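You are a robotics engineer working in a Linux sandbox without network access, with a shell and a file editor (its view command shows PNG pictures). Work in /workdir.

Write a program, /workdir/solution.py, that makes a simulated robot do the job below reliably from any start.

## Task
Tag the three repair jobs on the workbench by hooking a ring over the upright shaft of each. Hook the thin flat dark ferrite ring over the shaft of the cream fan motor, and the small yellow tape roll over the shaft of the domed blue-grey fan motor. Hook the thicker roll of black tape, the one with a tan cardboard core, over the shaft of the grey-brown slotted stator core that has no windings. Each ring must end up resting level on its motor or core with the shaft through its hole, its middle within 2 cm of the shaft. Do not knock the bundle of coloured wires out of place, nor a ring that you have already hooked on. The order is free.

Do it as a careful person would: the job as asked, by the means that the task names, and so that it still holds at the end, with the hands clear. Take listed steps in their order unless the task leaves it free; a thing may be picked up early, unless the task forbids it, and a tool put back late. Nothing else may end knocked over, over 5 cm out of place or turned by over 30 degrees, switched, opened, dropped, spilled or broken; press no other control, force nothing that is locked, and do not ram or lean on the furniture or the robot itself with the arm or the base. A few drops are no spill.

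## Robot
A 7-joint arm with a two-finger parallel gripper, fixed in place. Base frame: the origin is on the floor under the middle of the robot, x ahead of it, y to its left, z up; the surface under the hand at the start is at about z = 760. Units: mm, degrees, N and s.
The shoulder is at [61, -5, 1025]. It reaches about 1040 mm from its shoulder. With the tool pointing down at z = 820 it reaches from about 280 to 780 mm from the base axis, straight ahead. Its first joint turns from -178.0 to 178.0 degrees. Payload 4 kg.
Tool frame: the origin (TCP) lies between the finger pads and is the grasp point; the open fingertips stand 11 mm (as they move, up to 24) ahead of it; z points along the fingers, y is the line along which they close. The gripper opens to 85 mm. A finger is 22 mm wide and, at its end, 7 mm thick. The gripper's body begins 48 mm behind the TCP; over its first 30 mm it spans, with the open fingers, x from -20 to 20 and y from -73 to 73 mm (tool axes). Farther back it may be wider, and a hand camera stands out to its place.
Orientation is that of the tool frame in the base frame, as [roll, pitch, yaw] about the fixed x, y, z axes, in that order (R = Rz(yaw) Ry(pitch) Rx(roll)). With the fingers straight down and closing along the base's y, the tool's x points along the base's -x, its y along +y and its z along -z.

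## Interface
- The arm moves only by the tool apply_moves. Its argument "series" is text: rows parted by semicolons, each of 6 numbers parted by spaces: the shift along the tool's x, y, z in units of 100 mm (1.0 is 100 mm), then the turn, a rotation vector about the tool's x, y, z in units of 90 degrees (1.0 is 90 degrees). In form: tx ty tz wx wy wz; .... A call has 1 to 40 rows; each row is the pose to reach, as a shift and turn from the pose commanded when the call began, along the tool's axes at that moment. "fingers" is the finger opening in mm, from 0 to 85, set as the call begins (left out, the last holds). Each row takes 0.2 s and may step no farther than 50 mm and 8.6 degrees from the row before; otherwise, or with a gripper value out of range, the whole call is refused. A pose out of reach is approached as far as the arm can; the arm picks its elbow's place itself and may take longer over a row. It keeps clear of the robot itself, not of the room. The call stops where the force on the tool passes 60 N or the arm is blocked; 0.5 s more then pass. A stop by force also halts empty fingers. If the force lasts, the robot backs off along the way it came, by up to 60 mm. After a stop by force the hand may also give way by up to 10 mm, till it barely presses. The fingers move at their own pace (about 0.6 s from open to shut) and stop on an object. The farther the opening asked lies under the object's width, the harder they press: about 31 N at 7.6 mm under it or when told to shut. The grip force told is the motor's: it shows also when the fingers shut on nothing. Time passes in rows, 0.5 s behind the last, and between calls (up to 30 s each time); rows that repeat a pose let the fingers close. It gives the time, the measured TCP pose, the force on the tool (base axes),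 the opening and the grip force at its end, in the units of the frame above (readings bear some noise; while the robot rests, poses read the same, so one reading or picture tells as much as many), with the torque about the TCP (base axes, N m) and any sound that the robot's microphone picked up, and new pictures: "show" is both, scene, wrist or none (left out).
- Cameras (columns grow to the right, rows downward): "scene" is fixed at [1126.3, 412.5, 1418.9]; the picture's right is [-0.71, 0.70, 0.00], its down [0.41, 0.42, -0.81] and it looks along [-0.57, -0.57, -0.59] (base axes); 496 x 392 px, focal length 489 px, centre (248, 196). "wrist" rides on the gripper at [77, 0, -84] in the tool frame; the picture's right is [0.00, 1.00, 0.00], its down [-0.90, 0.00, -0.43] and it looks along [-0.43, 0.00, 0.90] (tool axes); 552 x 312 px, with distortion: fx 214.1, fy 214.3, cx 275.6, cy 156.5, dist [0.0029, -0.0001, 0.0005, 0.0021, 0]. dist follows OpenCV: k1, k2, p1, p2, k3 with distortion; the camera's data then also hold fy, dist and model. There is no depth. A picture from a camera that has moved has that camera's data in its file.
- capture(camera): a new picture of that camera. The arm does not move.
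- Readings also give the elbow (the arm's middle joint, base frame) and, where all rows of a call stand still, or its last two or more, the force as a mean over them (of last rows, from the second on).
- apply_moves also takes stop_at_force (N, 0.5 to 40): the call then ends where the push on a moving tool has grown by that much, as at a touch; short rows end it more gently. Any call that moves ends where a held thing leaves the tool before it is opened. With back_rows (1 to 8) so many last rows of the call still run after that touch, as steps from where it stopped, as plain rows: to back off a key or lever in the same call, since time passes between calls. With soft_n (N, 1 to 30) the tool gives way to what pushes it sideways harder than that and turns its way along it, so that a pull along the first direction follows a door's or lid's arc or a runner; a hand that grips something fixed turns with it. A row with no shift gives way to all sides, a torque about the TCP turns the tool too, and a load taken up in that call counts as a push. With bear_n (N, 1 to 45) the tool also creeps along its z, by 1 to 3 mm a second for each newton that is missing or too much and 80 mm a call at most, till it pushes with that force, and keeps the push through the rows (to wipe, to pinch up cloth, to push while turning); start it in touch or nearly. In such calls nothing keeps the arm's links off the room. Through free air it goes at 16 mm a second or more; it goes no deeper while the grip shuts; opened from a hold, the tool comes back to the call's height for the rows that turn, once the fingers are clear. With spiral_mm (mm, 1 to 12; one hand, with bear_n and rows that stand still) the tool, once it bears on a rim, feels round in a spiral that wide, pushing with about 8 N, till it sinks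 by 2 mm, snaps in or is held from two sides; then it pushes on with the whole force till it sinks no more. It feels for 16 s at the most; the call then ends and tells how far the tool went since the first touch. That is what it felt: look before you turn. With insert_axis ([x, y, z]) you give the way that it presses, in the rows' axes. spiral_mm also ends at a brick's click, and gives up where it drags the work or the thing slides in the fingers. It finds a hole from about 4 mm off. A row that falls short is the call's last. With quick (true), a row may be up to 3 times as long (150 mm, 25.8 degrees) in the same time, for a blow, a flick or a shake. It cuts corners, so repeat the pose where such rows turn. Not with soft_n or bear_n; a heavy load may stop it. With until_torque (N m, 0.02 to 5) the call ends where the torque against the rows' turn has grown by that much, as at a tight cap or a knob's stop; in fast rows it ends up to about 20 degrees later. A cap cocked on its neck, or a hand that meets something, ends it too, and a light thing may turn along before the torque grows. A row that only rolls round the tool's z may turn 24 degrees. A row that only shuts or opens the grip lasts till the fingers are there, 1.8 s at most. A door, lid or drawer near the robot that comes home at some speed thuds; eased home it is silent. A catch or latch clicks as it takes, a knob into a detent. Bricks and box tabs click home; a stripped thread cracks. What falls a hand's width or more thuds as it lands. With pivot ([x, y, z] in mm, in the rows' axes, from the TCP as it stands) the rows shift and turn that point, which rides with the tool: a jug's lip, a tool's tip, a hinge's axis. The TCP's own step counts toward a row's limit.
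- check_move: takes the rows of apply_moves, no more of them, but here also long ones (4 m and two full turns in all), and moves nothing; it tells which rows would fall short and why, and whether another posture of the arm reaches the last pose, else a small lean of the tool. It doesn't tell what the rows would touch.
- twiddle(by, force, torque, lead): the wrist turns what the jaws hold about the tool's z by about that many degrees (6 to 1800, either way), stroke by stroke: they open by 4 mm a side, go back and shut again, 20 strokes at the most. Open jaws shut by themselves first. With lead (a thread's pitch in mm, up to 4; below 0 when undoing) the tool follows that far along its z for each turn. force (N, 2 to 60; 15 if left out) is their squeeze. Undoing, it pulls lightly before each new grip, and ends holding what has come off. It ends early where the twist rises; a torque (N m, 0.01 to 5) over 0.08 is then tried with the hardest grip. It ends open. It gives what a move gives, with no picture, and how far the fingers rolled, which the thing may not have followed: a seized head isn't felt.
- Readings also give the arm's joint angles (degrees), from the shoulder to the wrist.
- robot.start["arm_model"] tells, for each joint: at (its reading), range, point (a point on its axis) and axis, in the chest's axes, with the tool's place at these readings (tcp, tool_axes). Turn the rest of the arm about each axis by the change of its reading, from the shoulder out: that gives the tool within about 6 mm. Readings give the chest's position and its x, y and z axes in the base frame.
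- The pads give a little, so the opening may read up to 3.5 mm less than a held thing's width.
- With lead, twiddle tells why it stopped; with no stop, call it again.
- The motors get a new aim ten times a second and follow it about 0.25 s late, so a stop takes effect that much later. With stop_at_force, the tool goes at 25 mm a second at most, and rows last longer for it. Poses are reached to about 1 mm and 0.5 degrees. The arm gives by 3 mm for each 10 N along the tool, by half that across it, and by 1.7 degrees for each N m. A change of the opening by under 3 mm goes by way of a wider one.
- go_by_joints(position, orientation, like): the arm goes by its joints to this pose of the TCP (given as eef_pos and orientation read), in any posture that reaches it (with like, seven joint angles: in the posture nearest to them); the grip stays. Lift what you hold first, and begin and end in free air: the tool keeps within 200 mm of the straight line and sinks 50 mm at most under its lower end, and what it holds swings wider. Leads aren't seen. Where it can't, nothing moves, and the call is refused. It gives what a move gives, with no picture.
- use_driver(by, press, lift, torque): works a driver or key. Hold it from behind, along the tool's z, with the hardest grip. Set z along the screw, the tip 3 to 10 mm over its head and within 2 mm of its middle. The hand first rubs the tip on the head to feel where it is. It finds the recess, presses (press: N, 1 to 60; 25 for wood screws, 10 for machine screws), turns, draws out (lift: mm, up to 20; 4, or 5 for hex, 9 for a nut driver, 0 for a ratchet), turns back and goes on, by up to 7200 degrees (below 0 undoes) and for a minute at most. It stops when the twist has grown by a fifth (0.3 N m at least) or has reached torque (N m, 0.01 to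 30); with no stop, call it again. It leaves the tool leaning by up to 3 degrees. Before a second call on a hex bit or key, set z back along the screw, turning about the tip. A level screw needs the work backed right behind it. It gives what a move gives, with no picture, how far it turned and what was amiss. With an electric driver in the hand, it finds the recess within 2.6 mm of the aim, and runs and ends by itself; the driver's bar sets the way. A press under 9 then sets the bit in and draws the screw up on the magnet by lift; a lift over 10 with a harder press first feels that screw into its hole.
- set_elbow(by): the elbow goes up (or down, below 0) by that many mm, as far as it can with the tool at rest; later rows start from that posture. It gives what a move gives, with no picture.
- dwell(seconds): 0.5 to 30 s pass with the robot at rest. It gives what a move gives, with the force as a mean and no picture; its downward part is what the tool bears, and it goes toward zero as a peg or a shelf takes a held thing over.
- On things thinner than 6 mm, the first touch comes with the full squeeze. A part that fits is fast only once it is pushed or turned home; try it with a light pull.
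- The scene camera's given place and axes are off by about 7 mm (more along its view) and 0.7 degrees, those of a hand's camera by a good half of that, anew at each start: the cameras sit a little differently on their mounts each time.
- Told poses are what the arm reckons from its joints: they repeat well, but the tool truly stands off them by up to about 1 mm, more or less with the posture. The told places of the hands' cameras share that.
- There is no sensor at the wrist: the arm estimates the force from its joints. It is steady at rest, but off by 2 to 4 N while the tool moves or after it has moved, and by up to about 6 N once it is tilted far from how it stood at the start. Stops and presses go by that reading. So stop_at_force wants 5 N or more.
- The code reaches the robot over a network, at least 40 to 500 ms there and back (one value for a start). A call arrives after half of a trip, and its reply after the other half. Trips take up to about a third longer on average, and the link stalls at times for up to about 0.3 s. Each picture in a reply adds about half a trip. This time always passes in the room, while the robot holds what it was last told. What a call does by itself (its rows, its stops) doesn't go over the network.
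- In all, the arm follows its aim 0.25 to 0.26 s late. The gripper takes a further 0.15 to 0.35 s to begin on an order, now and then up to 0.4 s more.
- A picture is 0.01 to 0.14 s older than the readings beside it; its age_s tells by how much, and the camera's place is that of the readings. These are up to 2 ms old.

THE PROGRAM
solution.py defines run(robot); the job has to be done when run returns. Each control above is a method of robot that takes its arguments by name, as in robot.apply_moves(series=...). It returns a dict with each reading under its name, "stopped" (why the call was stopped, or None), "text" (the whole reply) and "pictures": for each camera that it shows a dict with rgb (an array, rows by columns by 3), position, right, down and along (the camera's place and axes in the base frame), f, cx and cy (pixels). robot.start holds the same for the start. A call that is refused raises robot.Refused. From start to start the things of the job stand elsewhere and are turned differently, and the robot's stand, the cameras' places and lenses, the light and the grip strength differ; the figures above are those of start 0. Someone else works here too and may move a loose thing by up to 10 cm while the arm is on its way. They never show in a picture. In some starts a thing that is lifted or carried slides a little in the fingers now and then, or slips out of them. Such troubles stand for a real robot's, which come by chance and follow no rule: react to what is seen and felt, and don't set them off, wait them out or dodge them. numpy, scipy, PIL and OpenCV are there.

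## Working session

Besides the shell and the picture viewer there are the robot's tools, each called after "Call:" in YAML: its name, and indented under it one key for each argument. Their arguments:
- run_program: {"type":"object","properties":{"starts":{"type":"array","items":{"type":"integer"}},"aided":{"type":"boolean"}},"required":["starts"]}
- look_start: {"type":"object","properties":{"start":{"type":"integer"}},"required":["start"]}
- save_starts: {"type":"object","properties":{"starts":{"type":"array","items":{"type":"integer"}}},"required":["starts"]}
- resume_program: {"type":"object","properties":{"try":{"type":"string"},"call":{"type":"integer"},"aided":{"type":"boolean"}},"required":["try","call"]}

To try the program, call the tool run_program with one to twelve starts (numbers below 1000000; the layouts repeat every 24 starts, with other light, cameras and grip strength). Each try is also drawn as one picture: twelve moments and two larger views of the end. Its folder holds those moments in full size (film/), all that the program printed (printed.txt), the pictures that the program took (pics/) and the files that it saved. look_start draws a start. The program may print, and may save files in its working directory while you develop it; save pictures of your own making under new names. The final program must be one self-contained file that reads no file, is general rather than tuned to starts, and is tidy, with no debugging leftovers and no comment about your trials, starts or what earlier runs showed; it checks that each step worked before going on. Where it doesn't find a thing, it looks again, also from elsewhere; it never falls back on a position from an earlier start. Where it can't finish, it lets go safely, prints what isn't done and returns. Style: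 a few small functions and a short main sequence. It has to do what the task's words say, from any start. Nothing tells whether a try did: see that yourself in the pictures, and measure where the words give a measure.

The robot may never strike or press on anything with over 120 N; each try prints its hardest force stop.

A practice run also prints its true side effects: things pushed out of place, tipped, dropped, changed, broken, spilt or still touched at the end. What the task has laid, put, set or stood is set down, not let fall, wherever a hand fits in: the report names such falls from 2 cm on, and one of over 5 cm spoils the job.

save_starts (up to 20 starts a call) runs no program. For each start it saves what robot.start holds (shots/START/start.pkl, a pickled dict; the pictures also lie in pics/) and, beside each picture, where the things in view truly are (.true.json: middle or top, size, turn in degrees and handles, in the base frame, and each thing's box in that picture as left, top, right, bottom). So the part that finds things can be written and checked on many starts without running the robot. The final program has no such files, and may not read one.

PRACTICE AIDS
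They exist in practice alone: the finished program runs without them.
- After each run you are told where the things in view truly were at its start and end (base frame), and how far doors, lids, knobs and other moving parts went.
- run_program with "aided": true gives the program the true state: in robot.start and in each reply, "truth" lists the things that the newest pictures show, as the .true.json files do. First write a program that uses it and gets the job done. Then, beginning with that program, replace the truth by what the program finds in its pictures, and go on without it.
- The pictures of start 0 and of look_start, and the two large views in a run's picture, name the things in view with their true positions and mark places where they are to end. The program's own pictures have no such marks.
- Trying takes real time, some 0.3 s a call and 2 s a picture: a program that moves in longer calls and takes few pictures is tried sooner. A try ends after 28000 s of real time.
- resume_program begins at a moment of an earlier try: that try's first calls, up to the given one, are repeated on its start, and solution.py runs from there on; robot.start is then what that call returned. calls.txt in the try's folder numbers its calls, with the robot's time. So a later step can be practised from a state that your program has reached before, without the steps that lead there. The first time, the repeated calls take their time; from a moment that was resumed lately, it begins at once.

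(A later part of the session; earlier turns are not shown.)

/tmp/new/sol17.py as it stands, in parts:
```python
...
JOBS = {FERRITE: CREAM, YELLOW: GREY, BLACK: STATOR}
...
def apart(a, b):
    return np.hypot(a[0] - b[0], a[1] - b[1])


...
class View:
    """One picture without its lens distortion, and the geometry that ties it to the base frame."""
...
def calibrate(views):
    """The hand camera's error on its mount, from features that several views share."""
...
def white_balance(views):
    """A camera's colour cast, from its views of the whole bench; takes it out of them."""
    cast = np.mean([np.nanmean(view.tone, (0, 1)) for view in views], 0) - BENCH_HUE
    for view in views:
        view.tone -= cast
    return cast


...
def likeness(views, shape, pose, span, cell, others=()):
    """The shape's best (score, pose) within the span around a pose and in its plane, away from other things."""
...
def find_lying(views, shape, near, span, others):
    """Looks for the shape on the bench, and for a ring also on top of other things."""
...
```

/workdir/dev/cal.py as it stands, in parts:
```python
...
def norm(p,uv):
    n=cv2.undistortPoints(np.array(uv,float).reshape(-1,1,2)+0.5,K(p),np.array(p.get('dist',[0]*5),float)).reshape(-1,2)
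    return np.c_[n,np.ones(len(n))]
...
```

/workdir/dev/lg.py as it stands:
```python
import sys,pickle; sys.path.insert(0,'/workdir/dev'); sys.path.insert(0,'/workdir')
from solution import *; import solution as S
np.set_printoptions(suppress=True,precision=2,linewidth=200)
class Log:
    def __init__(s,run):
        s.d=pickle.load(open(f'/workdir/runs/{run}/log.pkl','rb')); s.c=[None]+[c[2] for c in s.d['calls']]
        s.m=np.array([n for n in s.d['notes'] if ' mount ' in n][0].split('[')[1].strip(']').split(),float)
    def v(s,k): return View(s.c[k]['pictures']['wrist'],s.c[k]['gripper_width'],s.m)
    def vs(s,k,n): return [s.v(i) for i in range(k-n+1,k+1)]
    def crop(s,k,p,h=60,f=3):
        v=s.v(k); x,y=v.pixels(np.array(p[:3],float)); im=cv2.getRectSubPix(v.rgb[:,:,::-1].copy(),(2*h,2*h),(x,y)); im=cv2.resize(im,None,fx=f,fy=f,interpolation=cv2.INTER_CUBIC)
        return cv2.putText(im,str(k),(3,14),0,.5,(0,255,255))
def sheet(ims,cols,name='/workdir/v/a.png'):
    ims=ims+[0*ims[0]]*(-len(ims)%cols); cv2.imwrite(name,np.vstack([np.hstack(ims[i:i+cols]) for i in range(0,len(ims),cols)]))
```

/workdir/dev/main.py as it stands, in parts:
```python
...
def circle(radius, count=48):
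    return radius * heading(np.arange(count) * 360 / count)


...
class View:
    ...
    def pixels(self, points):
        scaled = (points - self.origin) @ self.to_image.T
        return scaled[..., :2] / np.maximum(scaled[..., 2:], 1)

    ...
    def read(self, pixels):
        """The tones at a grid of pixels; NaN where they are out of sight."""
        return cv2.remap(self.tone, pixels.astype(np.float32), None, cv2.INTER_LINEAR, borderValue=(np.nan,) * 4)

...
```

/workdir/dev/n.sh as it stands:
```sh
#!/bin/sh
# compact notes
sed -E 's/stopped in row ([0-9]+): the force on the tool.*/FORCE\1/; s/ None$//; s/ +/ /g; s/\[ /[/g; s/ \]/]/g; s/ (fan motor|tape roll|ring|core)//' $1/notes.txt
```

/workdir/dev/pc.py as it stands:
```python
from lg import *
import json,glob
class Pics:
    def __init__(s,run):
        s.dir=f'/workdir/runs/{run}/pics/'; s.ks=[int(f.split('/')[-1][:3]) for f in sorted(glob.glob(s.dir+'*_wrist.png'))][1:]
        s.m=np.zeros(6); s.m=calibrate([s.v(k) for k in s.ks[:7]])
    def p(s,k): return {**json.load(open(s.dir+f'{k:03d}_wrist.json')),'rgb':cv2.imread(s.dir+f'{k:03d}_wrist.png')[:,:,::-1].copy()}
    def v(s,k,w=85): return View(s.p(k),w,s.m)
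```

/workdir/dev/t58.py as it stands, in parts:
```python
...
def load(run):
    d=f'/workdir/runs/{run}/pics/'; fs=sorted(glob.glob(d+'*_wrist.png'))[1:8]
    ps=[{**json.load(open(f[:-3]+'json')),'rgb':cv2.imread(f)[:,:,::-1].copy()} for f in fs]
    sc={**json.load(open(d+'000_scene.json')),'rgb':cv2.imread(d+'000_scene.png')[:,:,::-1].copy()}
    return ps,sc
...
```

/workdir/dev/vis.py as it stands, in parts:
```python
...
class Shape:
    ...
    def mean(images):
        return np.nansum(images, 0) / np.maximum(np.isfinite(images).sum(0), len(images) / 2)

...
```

```bash
cd /workdir && cat dev/t58.py; nproc; diff dev/main_v17.py dev/main.py | head -80; ls runs/026_start72 runs/029_start5; cat runs/026_start72/printed.txt
```

```text
import sys,glob,json,cv2,time,pickle,os
sys.path.insert(0,'/tmp/new'); sys.path.insert(0,'/workdir')
import numpy as np, sol17 as N
from multiprocessing import Pool
np.set_printoptions(suppress=True,precision=2,linewidth=220)
def load(run):
    d=f'/workdir/runs/{run}/pics/'; fs=sorted(glob.glob(d+'*_wrist.png'))[1:8]
    ps=[{**json.load(open(f[:-3]+'json')),'rgb':cv2.imread(f)[:,:,::-1].copy()} for f in fs]
    sc={**json.load(open(d+'000_scene.json')),'rgb':cv2.imread(d+'000_scene.png')[:,:,::-1].copy()}
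    return ps,sc
def chroma(t): return np.array([t[1],t[0]-t[1],t[1]-t[2]])
def one(run):
  try:
    ps,sc=load(run)
    if len(ps)<7: return None
    vs=[N.View(p,85) for p in ps]; N.calibrate(vs)
    v=vs[0]; c=v.origin+v.told[:,2]*(N.BENCH-v.origin[2])/v.told[2,2]
    pl={}; res={}
    for sh in N.SEARCH_ORDER:
        near=np.r_[c[:2],N.BENCH+sh.height,0,0]
        oth=[] if sh.shaft else list(pl.values())
        sc_,gs=max([N.likeness(vs,sh,near+np.r_[r*N.UP,0,0],350,2.0,oth) for r in ((0,) if sh.shaft else (0,9))],key=lambda a:a[0]); s,pose=N.refine(vs,sh,gs)
        if s>0.7 or sh.shaft: pl[sh]=pose
        cols=[chroma(np.nanmedian(np.concatenate([v.read(v.pixels(pose[:3]+N.circle(r))[None])[0] for v in vs]),0)) for r,_ in sh.bands]
        res[sh.name]=(sc_,s,pose,cols)
    mean=chroma(np.mean([np.nanmean(v.tone,(0,1)) for v in vs],0))
    return run,mean,res
  except Exception as e: print(run,e); return None
if __name__=='__main__':
    runs={}
    for r in sorted(glob.glob('/workdir/runs/0*_start*')):
        r=r.split('/')[-1]
        if int(r[:3])>=8 and len(glob.glob(f'/workdir/runs/{r}/pics/*_wrist.png'))>30: runs.setdefault(r.split('start')[1],r)
    out=[]
    with Pool(2) as p:
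        for o in p.imap(one,list(runs.values())):
            if o: out.append(o); print(o[0],o[1][1:],' '.join(f'{k[:3]} {v[0]:.2f}/{v[1]:.2f}' for k,v in o[2].items()),flush=True)
    pickle.dump(out,open('/tmp/cast.pkl','wb'))
2
2a3
> from contextlib import contextmanager
8c9
< from scipy import ndimage, signal
---
> from scipy import ndimage, signal, special
242a244
>     """How like the colour each pixel is; all deep yellows count as one, so that either face of that roll matches."""
245c247
<                           + ((green - blue - colour[2]) / 0.11) ** 2))
---
>                           + ((np.minimum(green - blue, 0.38) - colour[2]) / 0.11) ** 2))
351a354,387
> def yellow_patches(views, near, span, cell):
>     """A grid of spots around a place, and for each view where it shows the yellow roll's bright wall."""
>     spots = np.r_[near[:2], BENCH + YELLOW.radius] + np.mgrid[-span:span:cell, -span:span:cell, :1].T[0]
>     red, green, blue = np.moveaxis([view.read(view.pixels(spots)) for view in views], -1, 0)
>     return spots.reshape(-1, 3), 1.0 * ((green - blue > 0.75) & (abs(red - green - 0.19) < 0.1))
> 
> 
> def wall_cover(ring, lie, eye, spots):
>     """How surely the lines of sight to these spots meet the outer wall of a ring on its side."""
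>     axes = Rotation.from_euler("yz", lie[3:], degrees=True).as_matrix()
>     start, rays = (eye - lie[:3]) @ axes, (spots - eye) @ axes
>     rays /= np.linalg.norm(rays[:, 1:], axis=1, keepdims=True)
>     miss = abs(rays[:, 1] * start[2] - rays[:, 2] * start[1])
>     entry = -rays[:, 1:] @ start[1:] - np.sqrt(np.maximum(ring.radius ** 2 - miss ** 2, 0))
>     return special.expit(np.minimum(ring.radius - miss, ring.height / 2 - abs(start[0] + entry * rays[:, 0])))
> 
> 
> def find_tipped(views, near):
>     """The lie of the yellow roll on its side: its middle, and the dip and azimuth of its axis."""
>     spots, patches = yellow_patches(views, near, 50, 1.5)
> 
>     def misses(lie):
>         return np.ravel([wall_cover(YELLOW, lie, view.origin, spots) for view in views]) - patches.ravel()
> 
>     fit = min((least_squares(misses, np.r_[near, 0, azimuth], ftol=1e-4) for azimuth in range(0, 180, 45)),
>               key=itemgetter("cost"))
>     note("tipped", fit.x, fit.cost / max(patches.sum(), 1))  # DEV
>     if fit.cost >= 0.2 * patches.sum():
>         raise Setback(f"the tipped {YELLOW.name} could not be measured")
>     axis = Rotation.from_euler("yz", fit.x[3:], degrees=True).apply([1, 0, 0])
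>     axis *= np.sign(axis @ heading(bearing(near)))
>     return np.r_[fit.x[:3], np.degrees([-np.arcsin(axis[2]), np.arctan2(axis[1], axis[0])])]
> 
> 
466a503,518
> def plan_turnover(points, ring, lie, places):
>     """The hand's (tilt, position, rotation) for a grip across a tipped roll, leaning along its axis."""
>     space = Space(points, ring, np.r_[lie[:3] + (ring.height - ring.radius) * UP, 0, 0], places)
>     hand, tilts, options = hand_points(2 * ring.radius + PLAY), np.arange(max(23 - lie[3], 10), 61, 5), []
>     for tilt, turn, roll in itertools.product(tilts, range(-15, 16, 5), range(-20, 21, 10)):
>         azimuth = lie[4] + turn
>         position, rotation = hand_pose(np.r_[lie[:3], roll * heading(azimuth)[:2]], azimuth, tilt, 2 * ring.radius, 5)
>         room = space.hand_clearance(hand, position, rotation, 15)
>         options.append((min(room, ROOMY) + tilt / 25 - abs(turn) / 10 - abs(roll) / 20, tilt, position, rotation))
>     merit, *best = max(options, key=itemgetter(0), default=(-np.inf,))
>     note("turnover", merit, *best[:2], space=space)  # DEV
>     if merit < -DOUBT:
>         raise Setback(f"there is no room to take the tipped {ring.name}")
>     return best
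> 
> 
605a658,680
>     def yellow_spot(self):
>         """The place where a look over the bench shows most of the yellow roll's wall."""
>         spots, patches = yellow_patches(self.arm.look_around(self.middle, SURVEY), self.middle, 400, 3)
>         votes = cv2.blur(patches.sum(0), (9, 9))
>         note("votes", votes.max(), spots[votes.argmax()])  # DEV
>         if votes.max() < 1.5:
>             raise Setback(f"the {YELLOW.name} does not lie on its side on the bench")
>         return spots[votes.argmax()]
> 
>     def bare_spot(self):
>         """A place between the robot and the work that is bare for a hand's length to either side."""
>         for azimuth in bearing(self.middle) + np.array([0, 20, -20, 40, -40]):
>             spot = np.r_[SHOULDER[:2], BENCH] + 430 * heading(azimuth)
>             offsets = surface(self.arm.look_around(spot, CLOSE_UP)) - spot
>             near = (abs(offsets @ heading(azimuth)) < 50) & (abs(offsets @ heading(azimuth + 90)) < 150)
runs/026_start72:
calls.txt
film
film.png
pics
printed.txt
solution.py

runs/029_start5:
calls.txt
film
film.png
log.pkl
notes.txt
pics
printed.txt
solution.py
space_014.png
space_019.png
Setback: stopped in row 10: the held thing left the tool; the commanded pose is now the measured one
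Setback: the yellow tape roll is nowhere to be seen
Setback: stopped in row 10: the held thing left the tool; the commanded pose is now the measured one
Setback: the yellow tape roll is nowhere to be seen
Setback: the yellow tape roll is nowhere to be seen
Not done: the yellow tape roll is not on the blue-grey fan motor.
```

```bash
cd /workdir && cp dev/final_v17.py /tmp/new/sol17.py && cat > dev/t70.py <<'EOF'
from t58 import *
def one(run):
    ps,sc=load(run)
    vs=[N.View(p,85) for p in ps]; N.calibrate(vs); cast=N.white_balance(vs)
    v=vs[0]; c=v.origin+v.told[:,2]*(N.BENCH-v.origin[2])/v.told[2,2]
    pl=[N.find_lying(vs,sh,c,350,()) for sh in N.JOBS.values()]
    out=[]
    for wb in (0,1):
        scene=N.View(sc)
        if wb: N.white_balance([scene])
        aim = scene.origin + scene.told[:, 2] * (N.BENCH - scene.origin[2]) / scene.told[2, 2]
        r=[N.likeness([scene], post, np.r_[aim[:2], N.BENCH + post.height, 0, 0], 600, 3.0) for post in N.JOBS.values()]
        out+= [N.apart(a[1],b) if b is not None else -1 for a,b in zip(r,pl)]
        out.append(N.apart(np.median([a[1] for a in r],0),np.median([p for p in pl if p is not None],0)))
    return run,np.array(out).round(), N.apart(aim,np.median([p for p in pl if p is not None],0))
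if __name__=='__main__':
    runs=sorted(r.split('/')[-1] for r in glob.glob('/workdir/runs/02[456]_*'))
    with Pool(2) as p:
        for r in p.imap(one,runs): print(*r,flush=True)
EOF
cd dev && time python3 t70.py
```

```text
024_start40 [11.  7.  7.  7. 11.  7.  7.  7.] 292.8093826010303
024_start41 [1. 2. 5. 2. 3. 2. 5. 2.] 332.9381090924501
024_start42 [ 21.  20. 274.  16.  21.  20.  19.  20.] 294.2349691112326
024_start43 [15. 11.  8. 11. 15. 11.  8. 11.] 343.5042618537
024_start44 [20. 17. 14. 17. 20. 17. 14. 17.] 190.53051762448666
024_start45 [25. 19. 13. 19. 25. 19. 13. 19.] 252.43499690514784
024_start46 [27. 23. 27. 23. 27. 23. 27. 23.] 309.730079284662
024_start47 [8. 6. 5. 6. 8. 6. 5. 6.] 262.3802592650417
024_start48 [12.  8.  9.  8. 12.  8.  9.  8.] 283.11018963438016
024_start49 [ 8.  7. 10.  7.  8.  7. 10.  7.] 275.2907522916563
024_start50 [ 11.  10. 299.  23.  11.  10.  11.  10.] 224.38179104921616
024_start62 [3. 4. 3. 4. 6. 4. 3. 4.] 305.1670129466664
025_start51 [10.  9. 10.  9. 10.  9. 10.  9.] 329.35389878709043
025_start52 [10.  8.  5.  8. 10.  8.  5.  8.] 233.94434313666005
025_start53 [9. 4. 1. 4. 9. 4. 1. 4.] 294.8637322084305
025_start54 [23. 20. 27. 20. 23. 20. 27. 20.] 312.4495526081614
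025_start55 [25. 19. 14. 19. 25. 19. 14. 19.] 222.2467380730895
025_start56 [ 8.  9. 14.  9.  8.  9. 14.  9.] 255.05091211973019
025_start57 [23. 18. 12. 18. 23. 18. 12. 18.] 174.57713728196887
025_start58 [5. 3. 1. 3. 2. 3. 1. 3.] 366.2674607489809
025_start59 [5. 6. 8. 6. 5. 6. 8. 6.] 300.59614487896283
025_start60 [20. 19. 16. 19. 20. 19. 16. 19.] 261.17336981667296
025_start61 [16. 18. 19. 18. 16. 18. 19. 18.] 174.3856104918766
025_start63 [ 7.  9. 14.  9.  7.  9. 14.  9.] 236.02826748507033
026_start64 [10. 12. 13. 12. 10. 12. 13. 12.] 331.1975961420814
026_start65 [13. 11. 12. 11. 13. 11. 10. 11.] 285.1301101123847
026_start66 [15. 15. 24. 15. 15. 15. 24. 15.] 271.8602138752319
026_start67 [3. 3. 2. 3. 3. 3. 2. 3.] 305.07216125926726
026_start68 [5. 4. 6. 4. 5. 4. 3. 4.] 308.569771839111
026_start69 [ 6. 11. 14. 11. 10. 11. 14. 11.] 325.90503660171254
026_start70 [11.  9.  3.  9. 11.  9.  3.  9.] 320.29302733243617
026_start71 [3. 5. 5. 5. 3. 5. 5. 5.] 323.9896590690157
026_start72 [  7.   7.   7.   7. 311.   7.   7. 181.] 286.1124797917644
026_start73 [ 10.   8.   7.   8.  10. 191.   7. 191.] 286.7062891296997
026_start74 [12. 12. 15. 12. 12. 12. 15. 12.] 299.81552751328303
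026_start75 [20. 18. 12. 18. 20. 18. 12. 18.] 309.52560028986966
real	1m30.145s
user	2m47.453s
sys	0m8.299s
```

```bash
cd /workdir/dev && time python3 t69.py; cd /workdir; sh dev/n.sh runs/028_start5; echo; sh dev/n.sh runs/029_start5; cat runs/029_start5/printed.txt; wc -l runs/028_start5/calls.txt runs/029_start5/calls.txt
```

```text
['black tape roll', 'yellow tape roll', 'ferrite ring', 'cream fan motor', 'blue-grey fan motor', 'stator core']
min [[0.59 0.93 0.09 0.27 4.98]
 [0.21 0.84 0.08 0.19 1.37]
 [0.4  0.79 0.15 0.39 2.59]
 [0.15 0.65 0.05 0.15 1.64]
 [0.41 0.78 0.12 0.29 2.34]
 [0.16 0.74 0.07 0.27 1.5 ]]
max [[0.74 1.   0.13 0.69 8.1 ]
 [0.74 1.   0.15 0.45 9.02]
 [0.63 0.98 0.18 0.49 3.83]
 [0.33 0.78 0.1  0.47 5.3 ]
 [0.55 0.84 0.18 0.37 4.47]
 [0.47 0.93 0.17 0.79 5.5 ]]
[  9.   8.   4.  20.  19.   9.  18.   3.   6.  19.  18.   9.  12.  11.  15.   3.   4.  11.   9.   5. 181. 191.  12.  18.]
#9 mount [0.37 3.07 -3.9 -0.12 0.1 0.06]
#9 cast [0. -0.01 0.]
#9 find black 0.72 1. [598.8 232.53 781.32 0.04 -0.11]
#9 find yellow 0.09 0.29 [836.63 495.97 795.7 0.04 -0.01]
#9 find yellow 0.18 0.53 [780.27 0.92 855.29 -0.01 0.01]
#9 find ferrite 0.59 0.91 [753.63 288.77 769.15 -0.08 0.04]
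#9 find cream 0.31 0.73 [776.5 1.38 814.46 0.01 0.01]
#9 find blue-grey 0.53 0.82 [750.56 167.32 814.5 0. -0.]
#9 find stator 0.42 0.89 [588.77 348.42 847.14 -0. 0.]
#14 find cream 0.43 0.8 [776.62 1.78 813.6 0.01 0.01]
#14 beside 0. 0.
#14 placings [[10. 9.35 0.14 10.] [15. 9.6 0.14 15.] [20. 9.35 0.14 20.] [25. 9.1 0.14 25.] [30. 8.85 0.14 30.] [35. 8.6 0.14 35.] [40. 8.35 0.14 40.]]
#19 find ferrite 0.61 0.93 [753.68 288.31 770.84 -0.13 0.33]
#19 grip 8.13 67.57 10. [9.35 0.14 10.]
#20 at [725.9 281.9 954.7] [179.8 -10. 67.8] F [-0.8 -0.1 -1.5] w 73.2 0.
#21 find ferrite 0.61 1. [754.83 288.9 771.76 0.22 -0.41]
#23 at [757.9 292.5 789.8] [179.7 -10.2 67.4] F [-0.9 0.4 2.1] w 73.6 1.1
#24 at [761.3 291.3 788.7] [179. -10.1 67.5] F [-0.3 1.3 0.2] w 73.6 0.1 FORCE8
#31 find cream 0.43 0.81 [776.62 2.07 813.73 0.01 0.01]
#31 beside 0. 0.
#31 placings [[10. 9.35 0.17 10.] [15. 9.6 0.17 15.] [20. 9.35 0.17 20.] [25. 9.1 0.17 25.] [30. 8.85 0.17 30.] [35. 8.6 0.17 35.] [40. 8.35 0.17 40.]]
#36 find ferrite 0.61 0.92 [753.87 288.38 770.45 -0.05 0.29]
#36 grip 0.36 82.57 15. [9.6 0.17 15.]
#36 drag 9. [-17.43 20. 35.]
#37 at [751.8 289.5 956.2] [-179.9 -19.8 -17.5] F [0.3 1. -1.2] w 73.2 0.
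#38 find ferrite 0.59 0.99 [753.81 289.03 771.68 -0.26 -2.66]
#39 at [752. 288.3 862.9] [179.8 -20.2 -17.5] F [-0.6 1. -0.5] w 0. 28.7
#40 at [751.4 290.1 802.3] [-180. -19.7 -17.1] F [0. 1.1 -1.2] w 0. 28.7
#41 at [751.6 289.8 793.4] [179.8 -20.2 -17.5] F [0.2 1.7 -1.9] w 0. 28.7
#42 at [714.7 302.3 793.6] [179.8 -20.3 -17.5] F [-0.1 0.3 -1.6] w 0. 28.6
#49 find ferrite 0.63 0.96 [722.6 297.91 769.91 -0.05 0.24]
#49 grip 8.54 74.21 10. [9.35 0.17 10.]
#50 at [714.7 298.1 954.5] [-179.9 -10. 74.2] F [-0.8 0.7 -0.3] w 73.2 0.
#51 find ferrite 0.66 0.95 [723.39 298.56 771.05 0.56 -0.03]
#53 at [724.8 302. 785.8] [180. -10. 74.1] F [-0.8 0. -1.] w 73.2 0.1
#54 at [725.5 302.5 779.7] [179.9 -10. 74.6] F [-1.1 -0.2 2.5] w 73.6 1.
#56 at [725.5 302.1 782.9] [-180. -10. 74.7] F [-1.2 0. 2.2] w 62.4 36.3
#59 find ferrite 0.46 0.92 [776.26 1.83 914.84 0.11 0.62]
#59 sight 0.91 [776.26 2.24 812.9 0.02 0.01]
#61 at [780.2 3.1 884.2] [179.8 -10.3 0.] F [0. 0.4 -0.7] w 62.4 35.8 FORCE23
#61 left 1.21 [0. 0. 0.]
#62 at [781.2 2.5 884.5] [179.8 -10.2 0.3] F [0.4 0.4 -0.7] w 72.8 0.
#65 find cream 0.31 0.66 [776.53 1.86 813.29 0.01 0.02]
#65 find cream 0.29 0.66 [776.55 1.86 813.28 -0. 0.]
#65 find ferrite 0.65 0.84 [776.62 1.75 870.57 -0.13 -0.6]
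#70 find blue-grey 0.55 0.83 [750.55 167.48 814.65 -0. 0.01]
#70 beside 1247. [-7.36 20.54]
#70 placings [[10. 1.5 -46.09 10.] [15. 5.02 -56.09 15.] [20. 6.44 -61.09 20.] [25. 7.5 -61.09 25.] [30. 7.42 -61.09 30.] [35. 7.31 -66.09 35.] [40. 7.24 -66.09 40.]]
#77 find yellow 0.09 0.19 [776.29 307.58 785.68 -0.01 0.01]
#77 find yellow 0.13 0.4 [802.95 58.23 817.92 -0.05 -0.02]
#84 find yellow 0.11 0.27 [633.22 541.45 800.12 0.05 0.01]
#84 find yellow 0.12 0.29 [644.65 317.84 920.15 -0.03 0.01]
#91 find yellow 0.11 0.27 [784.58 293.9 789.57 0.03 0.01]
#91 find yellow 0.11 0.27 [784.58 293.9 789.57 0.03 0.01]
#98 find yellow 0.16 0.51 [736.18 339.57 787.03 -0.08 0.03]
#98 find yellow 0.16 0.51 [736.18 339.57 787.03 -0.08 0.03]
#100 find blue-grey 0.55 0.84 [750.85 167.41 814.64 -0. 0.01]
#109 votes 6.01 [870.2 208.81 783.5]
#114 bare [475.5 110.74 762.] 16373. 1130.
#119 bare [412.57 246.17 762.] 15622. 0.
#124 tipped [865.64 201.03 791.22 -2.46 33.09] 0.03
#124 turnover 2.26 25.46 [860.94 203.18 811.06]
#125 at [860.9 203.5 955.8] [168.9 -25.2 22.7] F [-1.1 0.1 -0.9] w 52.8 0.1
#127 at [861.4 203. 820.7] [168.9 -25.1 23.] F [-0.9 1.8 -0.9] w 52.8 0.
#128 at [861.5 203.1 811.5] [168.9 -25.2 23.] F [-0.3 0.8 -1.3] w 52.8 0.
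#129 at [861.6 203.1 812.] [168.9 -25.2 23.] F [0.1 0.5 0.4] w 43.6 35.6
#133 at [403.1 260.1 796.3] [-179.9 35.2 125.] F [0.6 0.6 0.5] w 43.6 36. FORCE15
#134 at [403.1 260. 796.3] [-179.9 35.2 125.] F [0.5 0.5 0.4] w 52.8 0.1
#142 find blue-grey 0.55 0.84 [750.53 167.61 814.58 -0. 0.01]
#142 beside 1105. [-10.34 20.01]
#142 placings [[10. 2.04 -46.08 10.] [15. 4.95 -56.08 15.] [20. 6.11 -61.08 20.] [25. 7.16 -61.08 25.] [30. 7.39 -61.08 30.] [35. 7.31 -66.08 35.] [40. 7.18 -66.08 40.]]
#147 find yellow 0.1 0.99 [400.12 255.28 790.26 0.01 -0.]
#147 grip 8.85 36.89 30. [7.39 -61.08 30.]
#148 at [396.6 252.5 955.1] [-179.9 -30. 36.9] F [0.6 0.9 -0.8] w 52.8 0.1
#156 find blue-grey 0.55 0.83 [750.61 167.59 814.48 -0.01 0.02]
#156 beside 1313. [-6.28 20.6]
#156 placings [[10. 1.46 -46.08 10.] [15. 5.25 -56.08 15.] [20. 7.68 -61.08 20.] [25. 7.66 -61.08 25.] [30. 7.54 -61.08 30.] [35. 7.48 -66.08 35.] [40. 7.36 -66.08 40.]]
#161 find yellow 0.1 0.16 [520.33 289.62 791.5 -0.01 0.01]
#161 find yellow 0.16 0.3 [526.06 241.45 873.5 0.01 0.06]
#161 find yellow 0.12 0.29 [515.02 240.47 883.71 23.81 -0.02]
#161 find yellow 0.11 0.35 [533.88 239.61 869.38 11.96 18.61]
#161 find yellow 0.13 0.32 [531.66 239.47 864.57 -12.04 20.83]
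#161 find yellow 0.15 0.23 [511.94 239.67 893.15 -23.98 -0.08]
#161 find yellow 0.11 0.24 [529.9 294.72 767.41 -12. -20.78]
#161 find yellow 0.12 0.25 [529.99 292.75 767.37 12. -20.78]
#161 find yellow 0.1 0.19 [506.78 280.67 819.93 47.99 -0.01]
#161 find yellow 0.1 0.22 [512.4 286.24 806.95 41.53 23.93]
#161 find yellow 0.09 0.21 [554.98 271.31 801.28 0.01 47.77]
#161 find yellow 0.12 0.27 [525.72 370.78 761.85 -24. 35.21]
#161 find yellow 0.1 0.28 [515.37 240.64 889.13 -48.07 -0.01]
#161 find yellow 0.12 0.22 [528.63 295.24 771.2 -41.55 -24.03]
#161 find yellow 0.12 0.21 [525.12 290.22 776.57 -23.98 -41.55]
#161 find yellow 0.16 0.34 [545.52 232.78 838.05 0.06 -48.02]
#161 find yellow 0.11 0.21 [526.41 292.37 774.04 23.98 -41.56]
#161 find yellow 0.12 0.23 [530.99 295.51 764.89 41.55 -24.01]
#161 find yellow 0.1 0.17 [511.99 285.09 809.63 65.99 -0.01]
#161 find yellow 0.11 0.22 [512.54 288.97 802.29 57.13 33.]
#161 find yellow 0.11 0.23 [521.57 318.47 767.16 33.57 57.06]
#161 find yellow 0.09 0.17 [539.8 270.98 810.63 -0.08 66.05]
#161 find yellow 0.13 0.23 [569.08 280.15 778.94 -33.01 57.32]
#161 find yellow 0.08 0.13 [501.03 129.33 837.85 -57.21 32.95]
#161 find yellow 0.09 0.14 [517.47 105.09 803.72 -65.98 -0.01]
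#161 find yellow 0.13 0.22 [519.72 292.31 793.04 -57.14 -32.99]
#161 find yellow 0.14 0.29 [528.28 232.24 872.56 -33. -57.26]
#161 find yellow 0.16 0.34 [529.95 238.48 863.31 0.01 -66.02]
#161 find yellow 0.13 0.34 [531.42 242.72 867.88 32.94 -57.17]
#161 find yellow 0.11 0.22 [531.14 300.77 763.44 57.16 -33.]
#168 find yellow 0.09 0.22 [778.24 309.84 779.48 -0.01 0.]
#168 find yellow 0.13 0.39 [803.01 57.92 817.39 -0.04 0.01]
#175 find yellow 0.11 0.27 [633.55 541.91 799.59 0.04 0.01]
#175 find yellow 0.12 0.27 [641.93 312.86 908.27 -0. 0.01]
#182 find yellow 0.11 0.26 [784.42 298.44 784.45 0.06 0.01]
#182 find yellow 0.11 0.25 [633.5 141.74 870.73 0.04 -0.]
#189 find yellow 0.16 0.54 [736.07 338.68 788.48 -0.33 0.05]
#189 find yellow 0.16 0.54 [736.07 338.68 788.48 -0.33 0.05]
#191 find blue-grey 0.55 0.83 [750.79 167.41 814.55 -0.01 0.02]
#200 votes 0.91 [402.2 250.81 783.5]
#207 find stator 0.42 0.88 [589.27 348.06 846.86 -0. -0.]
#207 beside 0. 0.
#207 placings [[10. 9.35 33.33 10.] [15. 9.6 33.33 15.] [20. 9.35 33.33 20.] [25. 9.1 33.33 25.] [30. 8.85 33.33 30.] [35. 8.6 33.33 35.] [40. 8.35 33.33 40.]]
#212 find black 0.78 1. [598.91 232.19 781.62 0.09 -0.45]
#212 grip 8.77 43.31 15. [9.6 33.33 15.]
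#213 at [600.3 234. 955.1] [179.7 -14.8 43.4] F [-1.4 0.5 -0.3] w 72. 0.1
#214 find black 0.71 0.98 [599.36 232.09 781.43 -0.17 -0.03]
#216 at [600.8 234.4 797.1] [179.9 -15.1 43.3] F [0.5 1. -0.1] w 72. 0.1
#217 at [601.7 233.5 786.3] [-179.8 -14.8 43.6] F [-1.4 1.5 0.3] w 72. 0.2
#219 at [601.1 232.7 790.5] [-179.8 -14.8 43.6] F [-1.1 1. 0.4] w 61.6 36.
#222 find black 0.47 0.95 [589.71 347.08 920. 0.13 -0.07]
#222 sight 0.9 [589.01 348.12 846.64 -0. -0.]
#224 at [589. 350.1 875.5] [179.8 -15.1 33.4] F [-1.2 0.9 -0.7] w 61.6 35.3 FORCE27
#224 left 0.55 [0. 0. 0.]
#225 at [589.1 350.1 875.5] [-179.7 -14.9 33.3] F [-0.7 0.9 -1.2] w 72.4 0.
#228 find stator 0.35 0.89 [589.27 348.06 847.06 -0. -0.]
#228 find black 0.63 0.93 [588.27 348.32 866.13 -0.36 0.09]
#230 find stator 0.35 0.89 [589.24 348.12 847.01 -0. -0.]
#230 find black 0.63 0.94 [588.16 348.4 866.32 -0.49 -0.08]
#232 find blue-grey 0.55 0.83 [750.48 167.41 814.31 -0.01 0.03]
#234 find cream 0.31 0.68 [776.58 1.93 813.59 0. 0.]
#234 find cream 0.29 0.68 [776.56 1.95 813.59 0. 0.]
#234 find ferrite 0.66 0.85 [776.65 1.9 870.62 -0.28 -0.43]
#239 find blue-grey 0.55 0.83 [750.51 167.61 814.47 -0.01 0.03]
#239 beside 1273. [-6.13 20.48]
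#239 placings [[10. 3.84 -46.07 10.] [15. 7.03 -56.07 15.] [20. 7.91 -61.07 20.] [25. 7.79 -61.07 25.] [30. 7.6 -61.07 30.] [35. 7.49 -66.07 35.] [40. 7.35 -66.07 40.]]
#246 find yellow 0.09 0.18 [773.36 305.68 787.26 -0.01 0.01]
#246 find yellow 0.13 0.39 [802.86 58.5 818.38 -0.03 0.01]
#253 find yellow 0.11 0.26 [770.85 436.3 791.74 0.02 -0.04]
#253 find yellow 0.12 0.36 [631.06 530.31 816.26 0.04 -0.03]
#260 find yellow 0.11 0.28 [784.5 297.72 786.73 0.05 0.04]
#260 find yellow 0.11 0.28 [784.5 297.72 786.73 0.05 0.04]
#267 find yellow 0.15 0.52 [736.26 339.15 787.54 -0.09 0.06]
#267 find yellow 0.15 0.52 [736.26 339.15 787.54 -0.09 0.06]
#269 find blue-grey 0.55 0.85 [750.9 167.26 814.45 -0.01 0.03]
#278 votes 0.88 [402.2 250.81 783.5]
#282 find stator 0.35 0.91 [589.29 348.03 846.91 -0. -0.]
#282 find black 0.64 0.93 [588.27 348.33 866.12 -0.11 0.05]
#284 find blue-grey 0.55 0.85 [750.59 167.47 814.33 -0.02 0.04]
#286 find cream 0.31 0.65 [776.59 1.83 813.52 0. 0.]
#286 find cream 0.29 0.67 [776.58 1.87 813.56 0. 0.]
#286 find ferrite 0.65 0.82 [776.68 1.77 870.82 -0.14 -0.67]
#291 find blue-grey 0.55 0.84 [750.54 167.56 814.48 -0.02 0.04]
#291 beside 1375. [-5.02 19.79]
#291 placings [[10. 1.94 -46.08 10.] [15. 4.2 -56.08 15.] [20. 5.8 -61.08 20.] [25. 6.79 -61.08 25.] [30. 7.31 -61.08 30.] [35. 7.22 -66.08 35.] [40. 7.09 -66.08 40.]]
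#298 find yellow 0.09 0.22 [777.12 308.36 781.78 -0.02 0.01]
#298 find yellow 0.13 0.32 [801.4 56.92 824.77 0.02 0.]
#305 find yellow 0.11 0.24 [770.72 436.16 791.71 0.02 -0.04]
#305 find yellow 0.11 0.51 [629.45 532.61 809.71 1.89 -0.02]
#312 find yellow 0.11 0.24 [784.52 295.62 789.32 0.03 0.04]
#312 find yellow 0.11 0.24 [784.52 295.62 789.32 0.03 0.04]
#319 find yellow 0.16 0.52 [735.04 338.02 789.34 -0.06 0.01]
#319 find yellow 0.16 0.52 [735.04 338.02 789.34 -0.06 0.01]
#321 find blue-grey 0.55 0.83 [750.72 167.29 814.56 -0.02 0.05]
#330 votes 0.9 [402.2 253.81 783.5]
#334 find stator 0.35 0.88 [589.19 348.1 846.99 -0. -0.]
#334 find black 0.63 0.93 [588.15 348.34 866.19 -0.14 -0.13]
#336 find blue-grey 0.55 0.82 [750.45 167.67 814.56 -0.02 0.05]
#338 find cream 0.31 0.7 [776.61 1.91 813.44 0. 0.]
#338 find cream 0.29 0.69 [776.62 1.9 813.43 0. 0.]
#338 find ferrite 0.66 0.82 [776.65 1.82 870.54 -0.1 -0.41]
#339 cpu 269. 1339.78 217.37

#1 at [403.4 259.8 1054.6] [-180. 35. 125.] F [0.6 0.4 -0.2] w 52.8 0.
#9 mount [-0.07 3.13 -4.6 -0.11 0.16 0.09]
#9 cast [0. -0.01 0.]
#9 find black 0.73 1. [598.83 232.57 782.04 0.02 -0.07]
#9 find yellow 0.26 0.98 [400.53 256. 790.5 -0.01 0.21]
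#9 find ferrite 0.15 0.5 [601.22 9.82 776.32 -0.04 0.05]
#9 find ferrite 0.5 0.79 [776.68 1.73 871.93 -0.16 0.06]
#9 find cream 0.23 0.68 [776.45 1.4 815.31 0. 0.]
#9 find blue-grey 0.53 0.81 [750.45 167.5 815.28 0. 0.]
#9 find stator 0.42 0.89 [588.81 348.61 847.49 -0. -0.]
#14 find blue-grey 0.55 0.83 [750.51 167.51 815.07 0. 0.01]
#14 beside 1203. [-8.29 20.43]
#14 placings [[10. 1.93 -46.08 10.] [15. 4.73 -56.08 15.] [20. 6.44 -61.08 20.] [25. 7.43 -61.08 25.] [30. 7.36 -61.08 30.] [35. 7.28 -66.08 35.] [40. 7.15 -66.08 40.]]
#19 find yellow 0.62 0.99 [400.07 255.32 790.99 -0.01 0.16]
#19 grip 9.1 36.9 25. [7.43 -61.08 25.]
#20 at [397.2 253.6 955.1] [-179.9 -24.9 36.7] F [-1.3 0.6 -1.2] w 52.8 0.1
#21 find yellow 0.57 0.93 [400.78 255.47 789.72 0.02 0.13]
#23 at [398.6 253.2 811.8] [-179.9 -24.9 37.2] F [-1.4 0.4 -0.6] w 52.8 0.
#24 at [397.8 253.9 800.9] [179.5 -25. 36.9] F [-0.6 0. -1.2] w 52.8 0.1
#26 at [397.9 253.5 803.9] [179.6 -25. 36.9] F [-0.6 0.4 -0.8] w 42.8 36.2
#29 find yellow 0.25 0.68 [749.32 168.79 936.67 -0.07 0.41]
#29 sight 0.8 [750.27 168.31 815.16 0. 0.01]
#31 at [747.5 176.9 902.7] [179.9 -25.2 -61.] F [-0.8 0.3 0.5] w 42.8 35.1 FORCE24
#31 left 4.39 [0. 0. 0.]
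#32 at [747.7 176.7 902.8] [179.9 -25.2 -61.] F [0. -0.3 1.1] w 52.8 0.1
#35 find blue-grey 0.5 0.83 [750.76 167.45 815.19 -0. 0.01]
#35 find yellow 0.56 0.88 [748.67 171.38 885.65 -0.2 -0.42]
#36 cpu 21. 131.75 18.6
  383 runs/028_start5/calls.txt
  216 runs/029_start5/calls.txt
  599 total
real	2m13.801s
user	4m10.654s
sys	0m12.216s
```

```bash
cd /workdir && cat > dev/t71.py <<'EOF'
from t58 import *
def one(run):
    ps,sc=load(run)
    vs=[N.View(p,85) for p in ps]; N.calibrate(vs)
    v=vs[0]; c=v.origin+v.told[:,2]*(N.BENCH-v.origin[2])/v.told[2,2]
    def scores():
        pl={};o=[]
        for sh in N.SEARCH_ORDER:
            near=np.r_[c[:2],N.BENCH+sh.height,0,0]; oth=[] if sh.shaft else list(pl.values())
            s,gs=max([N.likeness(vs,sh,near+np.r_[r*N.UP,0,0],350,2.0,oth) for r in ((0,) if sh.shaft else (0,9))],key=lambda a:a[0]); pl[sh]=gs; o.append(s)
        return np.array(o)
    a=scores(); cast=N.white_balance(vs); b=scores()
    s=N.View(sc); sc_=N.white_balance([s])
    return run,a,b,cast,sc_
if __name__=='__main__':
    runs=sorted(r.split('/')[-1] for r in glob.glob('/workdir/runs/02[56]_*'))
    with Pool(2) as p:
        for r in p.imap(one,runs): print(*r,flush=True)
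EOF
cd dev && time python3 t71.py
```

```text
025_start51 [0.7  0.72 0.58 0.3  0.51 0.43] [0.7  0.72 0.58 0.3  0.51 0.43] [ 0. -0.  0.] [-0.01 -0.04  0.05]
025_start52 [0.63 0.73 0.59 0.32 0.52 0.29] [0.63 0.73 0.59 0.32 0.52 0.28] [-0. -0.  0.] [-0.   -0.    0.01]
025_start53 [0.7  0.71 0.57 0.29 0.52 0.47] [0.73 0.72 0.58 0.29 0.53 0.46] [-0.01 -0.    0.02] [ 0.01 -0.04  0.03]
025_start54 [0.71 0.7  0.59 0.29 0.52 0.29] [0.72 0.71 0.6  0.29 0.52 0.28] [-0.01 -0.    0.01] [-0.03 -0.03  0.06]
025_start55 [0.32 0.38 0.25 0.2  0.3  0.24] [0.73 0.73 0.57 0.33 0.53 0.44] [-0.09  0.01  0.08] [ 0.   -0.03  0.03]
025_start56 [0.62 0.69 0.54 0.3  0.5  0.4 ] [0.63 0.7  0.55 0.31 0.52 0.42] [ 0.02 -0.   -0.01] [-0.01 -0.02  0.03]
025_start57 [0.72 0.74 0.56 0.29 0.52 0.49] [0.72 0.74 0.55 0.29 0.52 0.48] [ 0.   -0.01  0.  ] [ 0.01 -0.03  0.02]
025_start58 [0.55 0.65 0.54 0.26 0.5  0.24] [0.58 0.7  0.55 0.27 0.5  0.24] [-0.02 -0.01  0.02] [-0.05 -0.03  0.07]
025_start59 [0.72 0.7  0.59 0.25 0.52 0.3 ] [0.71 0.7  0.58 0.24 0.53 0.3 ] [ 0.01 -0.01 -0.01] [-0.   -0.02  0.02]
025_start60 [0.65 0.65 0.55 0.25 0.46 0.37] [0.7  0.7  0.59 0.29 0.54 0.43] [ 0.04 -0.01 -0.03] [-0.01 -0.02  0.03]
025_start61 [0.58 0.63 0.48 0.3  0.48 0.36] [0.69 0.72 0.57 0.32 0.52 0.39] [-0.03  0.01  0.03] [-0.06 -0.    0.06]
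025_start63 [0.71 0.7  0.57 0.3  0.52 0.28] [0.7  0.7  0.56 0.31 0.53 0.28] [ 0.02 -0.01 -0.01] [-0.01 -0.    0.02]
026_start64 [0.68 0.7  0.57 0.28 0.52 0.29] [0.68 0.7  0.56 0.28 0.52 0.29] [ 0.   -0.01  0.  ] [-0.01 -0.05  0.05]
026_start65 [0.63 0.69 0.51 0.27 0.48 0.25] [0.66 0.69 0.58 0.3  0.54 0.28] [ 0.02  0.01 -0.03] [-0.01 -0.03  0.04]
026_start66 [0.64 0.67 0.54 0.31 0.53 0.28] [0.66 0.69 0.55 0.31 0.53 0.28] [-0.01 -0.    0.02] [-0.01 -0.03  0.05]
026_start67 [0.65 0.71 0.56 0.28 0.52 0.45] [0.68 0.72 0.57 0.28 0.53 0.44] [-0.02 -0.01  0.02] [-0.03 -0.04  0.07]
026_start68 [0.7  0.67 0.57 0.27 0.52 0.3 ] [0.69 0.68 0.56 0.27 0.53 0.3 ] [ 0.01 -0.01 -0.  ] [-0.03 -0.02  0.05]
026_start69 [0.67 0.62 0.5  0.25 0.44 0.22] [0.73 0.66 0.56 0.27 0.53 0.28] [ 0.05 -0.01 -0.04] [-0.06 -0.03  0.09]
026_start70 [0.7  0.66 0.58 0.27 0.52 0.44] [0.7  0.66 0.57 0.27 0.53 0.44] [ 0.01 -0.01 -0.  ] [-0.05 -0.03  0.08]
026_start71 [0.69 0.69 0.58 0.31 0.52 0.47] [0.69 0.69 0.57 0.31 0.52 0.47] [ 0. -0.  0.] [ 0.01 -0.03  0.02]
026_start72 [0.73 0.22 0.67 0.16 0.42 0.46] [0.72 0.22 0.64 0.16 0.42 0.44] [ 0.01 -0.01  0.  ] [ 0.04 -0.04  0.  ]
026_start73 [0.71 0.66 0.41 0.25 0.41 0.17] [0.7  0.65 0.4  0.25 0.41 0.17] [ 0. -0.  0.] [-0.   -0.04  0.04]
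026_start74 [0.68 0.66 0.55 0.29 0.53 0.28] [0.72 0.69 0.57 0.3  0.54 0.28] [-0.02 -0.01  0.02] [-0.03 -0.05  0.07]
026_start75 [0.66 0.65 0.54 0.33 0.52 0.39] [0.67 0.67 0.54 0.33 0.52 0.39] [-0.01 -0.    0.01] [ 0.   -0.04  0.04]
real	1m52.281s
user	3m30.409s
sys	0m11.004s
```

```bash
cd /workdir && ls shots | wc -l; ls shots/0 shots/0/pics; python3 -c "
import json;d=json.load(open('shots/0/pics/000_scene.true.json'));print(str(d)[:1500])"; ls runs/026_start72/pics | head -5; cat dev/t66.py | head -30
```

```text
40
shots/0:
pics
start.pkl

shots/0/pics:
000_scene.json
000_scene.png
000_scene.true.json
000_wrist.json
000_wrist.png
000_wrist.true.json
{'time_s': 0.0, 'things': [{'name': 'ferrite ring', 'centre': [805.0, 40.0, 767.0], 'size': [63.0, 63.0, 8.0], 'yaw': 90.0, 'tilt': 0, 'foot_top_z': [763.0, 771.0], 'box': [210, 330, 249, 365]}, {'name': 'cream fan motor', 'centre': [828.0, -247.0, 809.0], 'size': [156.0, 156.0, 92.0], 'yaw': 90.0, 'tilt': 0, 'foot_top_z': [763.0, 855.0], 'box': [72, 221, 151, 291]}, {'name': 'yellow tape roll', 'centre': [910.0, -14.0, 788.0], 'size': [43.0, 43.0, 30.0], 'yaw': 90.0, 'tilt': 1, 'foot_top_z': [772.0, 803.0], 'box': [139, 340, 170, 376]}, {'name': 'grey fan motor', 'centre': [802.0, -81.0, 809.0], 'size': [166.0, 166.0, 92.0], 'yaw': 90.0, 'tilt': 0, 'foot_top_z': [763.0, 855.0], 'box': [132, 253, 231, 339]}, {'name': 'insulating tape', 'centre': [650.0, -87.0, 773.0], 'size': [62.0, 62.0, 19.0], 'yaw': 18.0, 'tilt': 0, 'foot_top_z': [763.0, 782.0], 'box': [227, 245, 260, 275]}, {'name': 'bare stator core', 'centre': [640.0, 100.0, 830.0], 'size': [100.0, 100.0, 122.0], 'yaw': 90.0, 'tilt': 0, 'foot_top_z': [769.0, 891.0], 'box': [296, 257, 358, 308]}, {'name': 'lead wire bundle', 'centre': [848.0, -162.0, 816.0], 'size':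 [195.0, 59.0, 12.0], 'yaw': 18.0, 'tilt': 41, 'foot_top_z': [760.0, 872.0], 'box': [91, 219, 173, 333]}, {'name': 'grey motor cover', 'centre': [653.0, -245.0, 778.0], 'size': [135.0, 128.0, 31.0], 'yaw': 90.0, 'tilt': 0, 'foot_top_z': [763.0, 794.0], 'box': [154, 196, 226, 241]}]}
000_scene.json
000_scene.png
000_wrist.json
000_wrist.png
003_wrist.json
from pc import *
S.note=lambda *a,**k: print('    ',*[np.round(x,2) if not isinstance(x,str) else x for x in a])
for run in ['027_start%d'%k for k in (1,5,9,3)]:
    L=Log(run); n=len(L.c)-1
    ks=[k for k in range(n-13,n+1) if L.c[k].get('pictures')][-12:]
    T=eval(open(f'/workdir/runs/{run}/printed.txt').read().splitlines()[-1]); print(run,T)
    vs=[L.v(k) for k in ks]; cast=white_balance(vs[:7])
    for v in vs[7:]: v.tone-=cast
    v=vs[0]; c=v.origin+v.told[:,2]*(BENCH-v.origin[2])/v.told[2,2]
    places={p:find_lying(vs[:7],p,c,350,()) for p in JOBS.values()}
    spots,patches=yellow_patches(vs[:7],c,400,3); votes=cv2.blur(patches.sum(0),(9,9)); near=spots[votes.argmax()]; print(votes.max(),near)
    try:
        lie=find_tipped(vs[7:],near); print(lie, bearing(lie))
        pts=surface(vs[7:]); pose=np.r_[lie[:3]+15*UP,0,0]; sp=Space(pts,YELLOW,pose,places); hand=hand_points(53)
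        for tilt in range(20,61,5): print(tilt,np.array([sp.hand_clearance(hand,*hand_pose(pose,lie[4]+t,tilt,43,22),15) for t in range(-20,21,5)]))
        plan_turnover(pts,YELLOW,lie,places)
    except Setback as e: print(e)
```

```bash
cd /workdir && cat > dev/t72.py <<'EOF'
from t58 import *
NAMES={'ferrite ring':N.FERRITE,'cream fan motor':N.CREAM,'yellow tape roll':N.YELLOW,'grey fan motor':N.GREY,'insulating tape':N.BLACK,'bare stator core':N.STATOR}
truth={}
for d in glob.glob('/workdir/shots/*'):
    k=int(d.split('/')[-1])%24
    for cam in ('scene','wrist'):
        for t in json.load(open(d+f'/pics/000_{cam}.true.json'))['things']:
            if t['name'] in NAMES: truth.setdefault(k,{})[NAMES[t['name']].name]=np.array(t['centre'])
def one(item):
    k,d=item
    sc={**json.load(open(d+'000_scene.json')),'rgb':cv2.imread(d+'000_scene.png')[:,:,::-1].copy()}
    out=[]
    for wb in (0,1):
        scene=N.View(sc)
        if wb: N.white_balance([scene])
        aim = scene.origin + scene.told[:, 2] * (N.BENCH - scene.origin[2]) / scene.told[2, 2]
        out.append([np.r_[a[0],a[1][:2]] for a in [N.likeness([scene], s, np.r_[aim[:2], N.BENCH + s.height, 0, 0], 600, 3.0) for s in N.SEARCH_ORDER]])
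    return k,np.array(out)
if __name__=='__main__':
    items={int(d.split('/')[-1]):d+'/pics/' for d in glob.glob('/workdir/shots/*')}
    for r in sorted(glob.glob('/workdir/runs/02[456]_*')): items[int(r.split('start')[1])]=r+'/pics/'
    with Pool(2) as p: R=dict(p.map(one,sorted(items.items())))
    pickle.dump((R,truth),open('/tmp/mid.pkl','wb'))
EOF
cd dev && time python3 t72.py && cat > /tmp/a.py <<'EOF'
import pickle,numpy as np
np.set_printoptions(suppress=True,precision=2,linewidth=220)
R,T=pickle.load(open('/tmp/mid.pkl','rb'))
names=['black tape roll','yellow tape roll','ferrite ring','cream fan motor','blue-grey fan motor','stator core']
print({k:len(v) for k,v in sorted(T.items())})
res={}
wrong=np.zeros((2,6))
for k,o in R.items():
    t=T[k%24]; P=np.array([t[n][:2] if n in t else [np.nan]*2 for n in names])
    e=np.linalg.norm(o[:,:,1:]-P,axis=2); wrong+=e>45
    for wb in (0,1):
        for nm,m in (('posts',np.median(o[wb,3:,1:],0)),('six',np.median(o[wb,:,1:],0)),('mean6',o[wb,:,1:].mean(0)),('wmean',np.average(o[wb,:,1:],0,o[wb,:,0])),('meanposts',o[wb,3:,1:].mean(0))):
            res.setdefault((nm,wb),[]).append(np.nanmax(np.linalg.norm(P-m,axis=1)))
print(len(R),wrong)
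for k,v in res.items(): print(k,np.mean(v).round(),np.sort(v)[-8:].round())
EOF
python3 /tmp/a.py
```

```text
{0: 6, 1: 6, 2: 6, 3: 6, 4: 6, 5: 6, 6: 6, 7: 6, 8: 6, 9: 6, 10: 6, 11: 6, 12: 6, 13: 6, 14: 6, 15: 6, 16: 6, 17: 6, 18: 6, 19: 6, 20: 6, 21: 6, 22: 6, 23: 6}
76 [[0. 2. 7. 0. 0. 3.]
 [0. 0. 2. 1. 1. 0.]]
('posts', 0) 244.0 [253. 255. 257. 258. 258. 259. 261. 266.]
('six', 0) 228.0 [243. 245. 245. 246. 254. 254. 265. 273.]
('mean6', 0) 217.0 [232. 233. 235. 236. 240. 259. 270. 282.]
('wmean', 0) 229.0 [246. 247. 248. 253. 254. 268. 288. 298.]
('meanposts', 0) 213.0 [221. 222. 222. 227. 229. 231. 233. 239.]
('posts', 1) 245.0 [253. 255. 257. 258. 259. 261. 306. 317.]
('six', 1) 227.0 [243. 243. 244. 245. 245. 252. 254. 254.]
('mean6', 1) 215.0 [228. 229. 230. 232. 233. 235. 236. 252.]
('wmean', 1) 222.0 [236. 237. 238. 238. 245. 250. 250. 251.]
('meanposts', 1) 213.0 [221. 222. 222. 227. 229. 231. 231. 286.]
real	1m59.618s
user	3m18.719s
sys	0m35.124s
```

```bash
cd /workdir && cat > dev/t73.py <<'EOF'
from pc import *
S.note=lambda *a,**k: None
L=Log('028_start5')
vs=L.vs(147,5); white_balance([L.v(k) for k in range(3,10)])
pose=np.array([400.12,255.28,790.26,0,0])
def chroma(t): return np.array([t[1],t[0]-t[1],t[1]-t[2]])
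for r in (14,16,17,18,19,20,21,22,24):
    print(r,chroma(np.nanmedian(np.concatenate([v.read(v.pixels(pose[:3]+circle(r))[None])[0] for v in vs]),0)))
ims=[L.crop(k,pose,40,4) for k in (143,144,145,146,147,149)]
sheet(ims,3)
EOF
cd dev && python3 t73.py
```

```text
14 [-0.84  0.26  0.35]
16 [-0.38  0.24  0.88]
17 [-0.    0.21  0.93]
18 [0.29 0.18 0.89]
19 [0.41 0.18 0.87]
20 [0.38 0.19 0.85]
21 [0.23 0.21 0.79]
22 [-0.02  0.25  0.63]
24 [-0.29  0.3   0.25]
```

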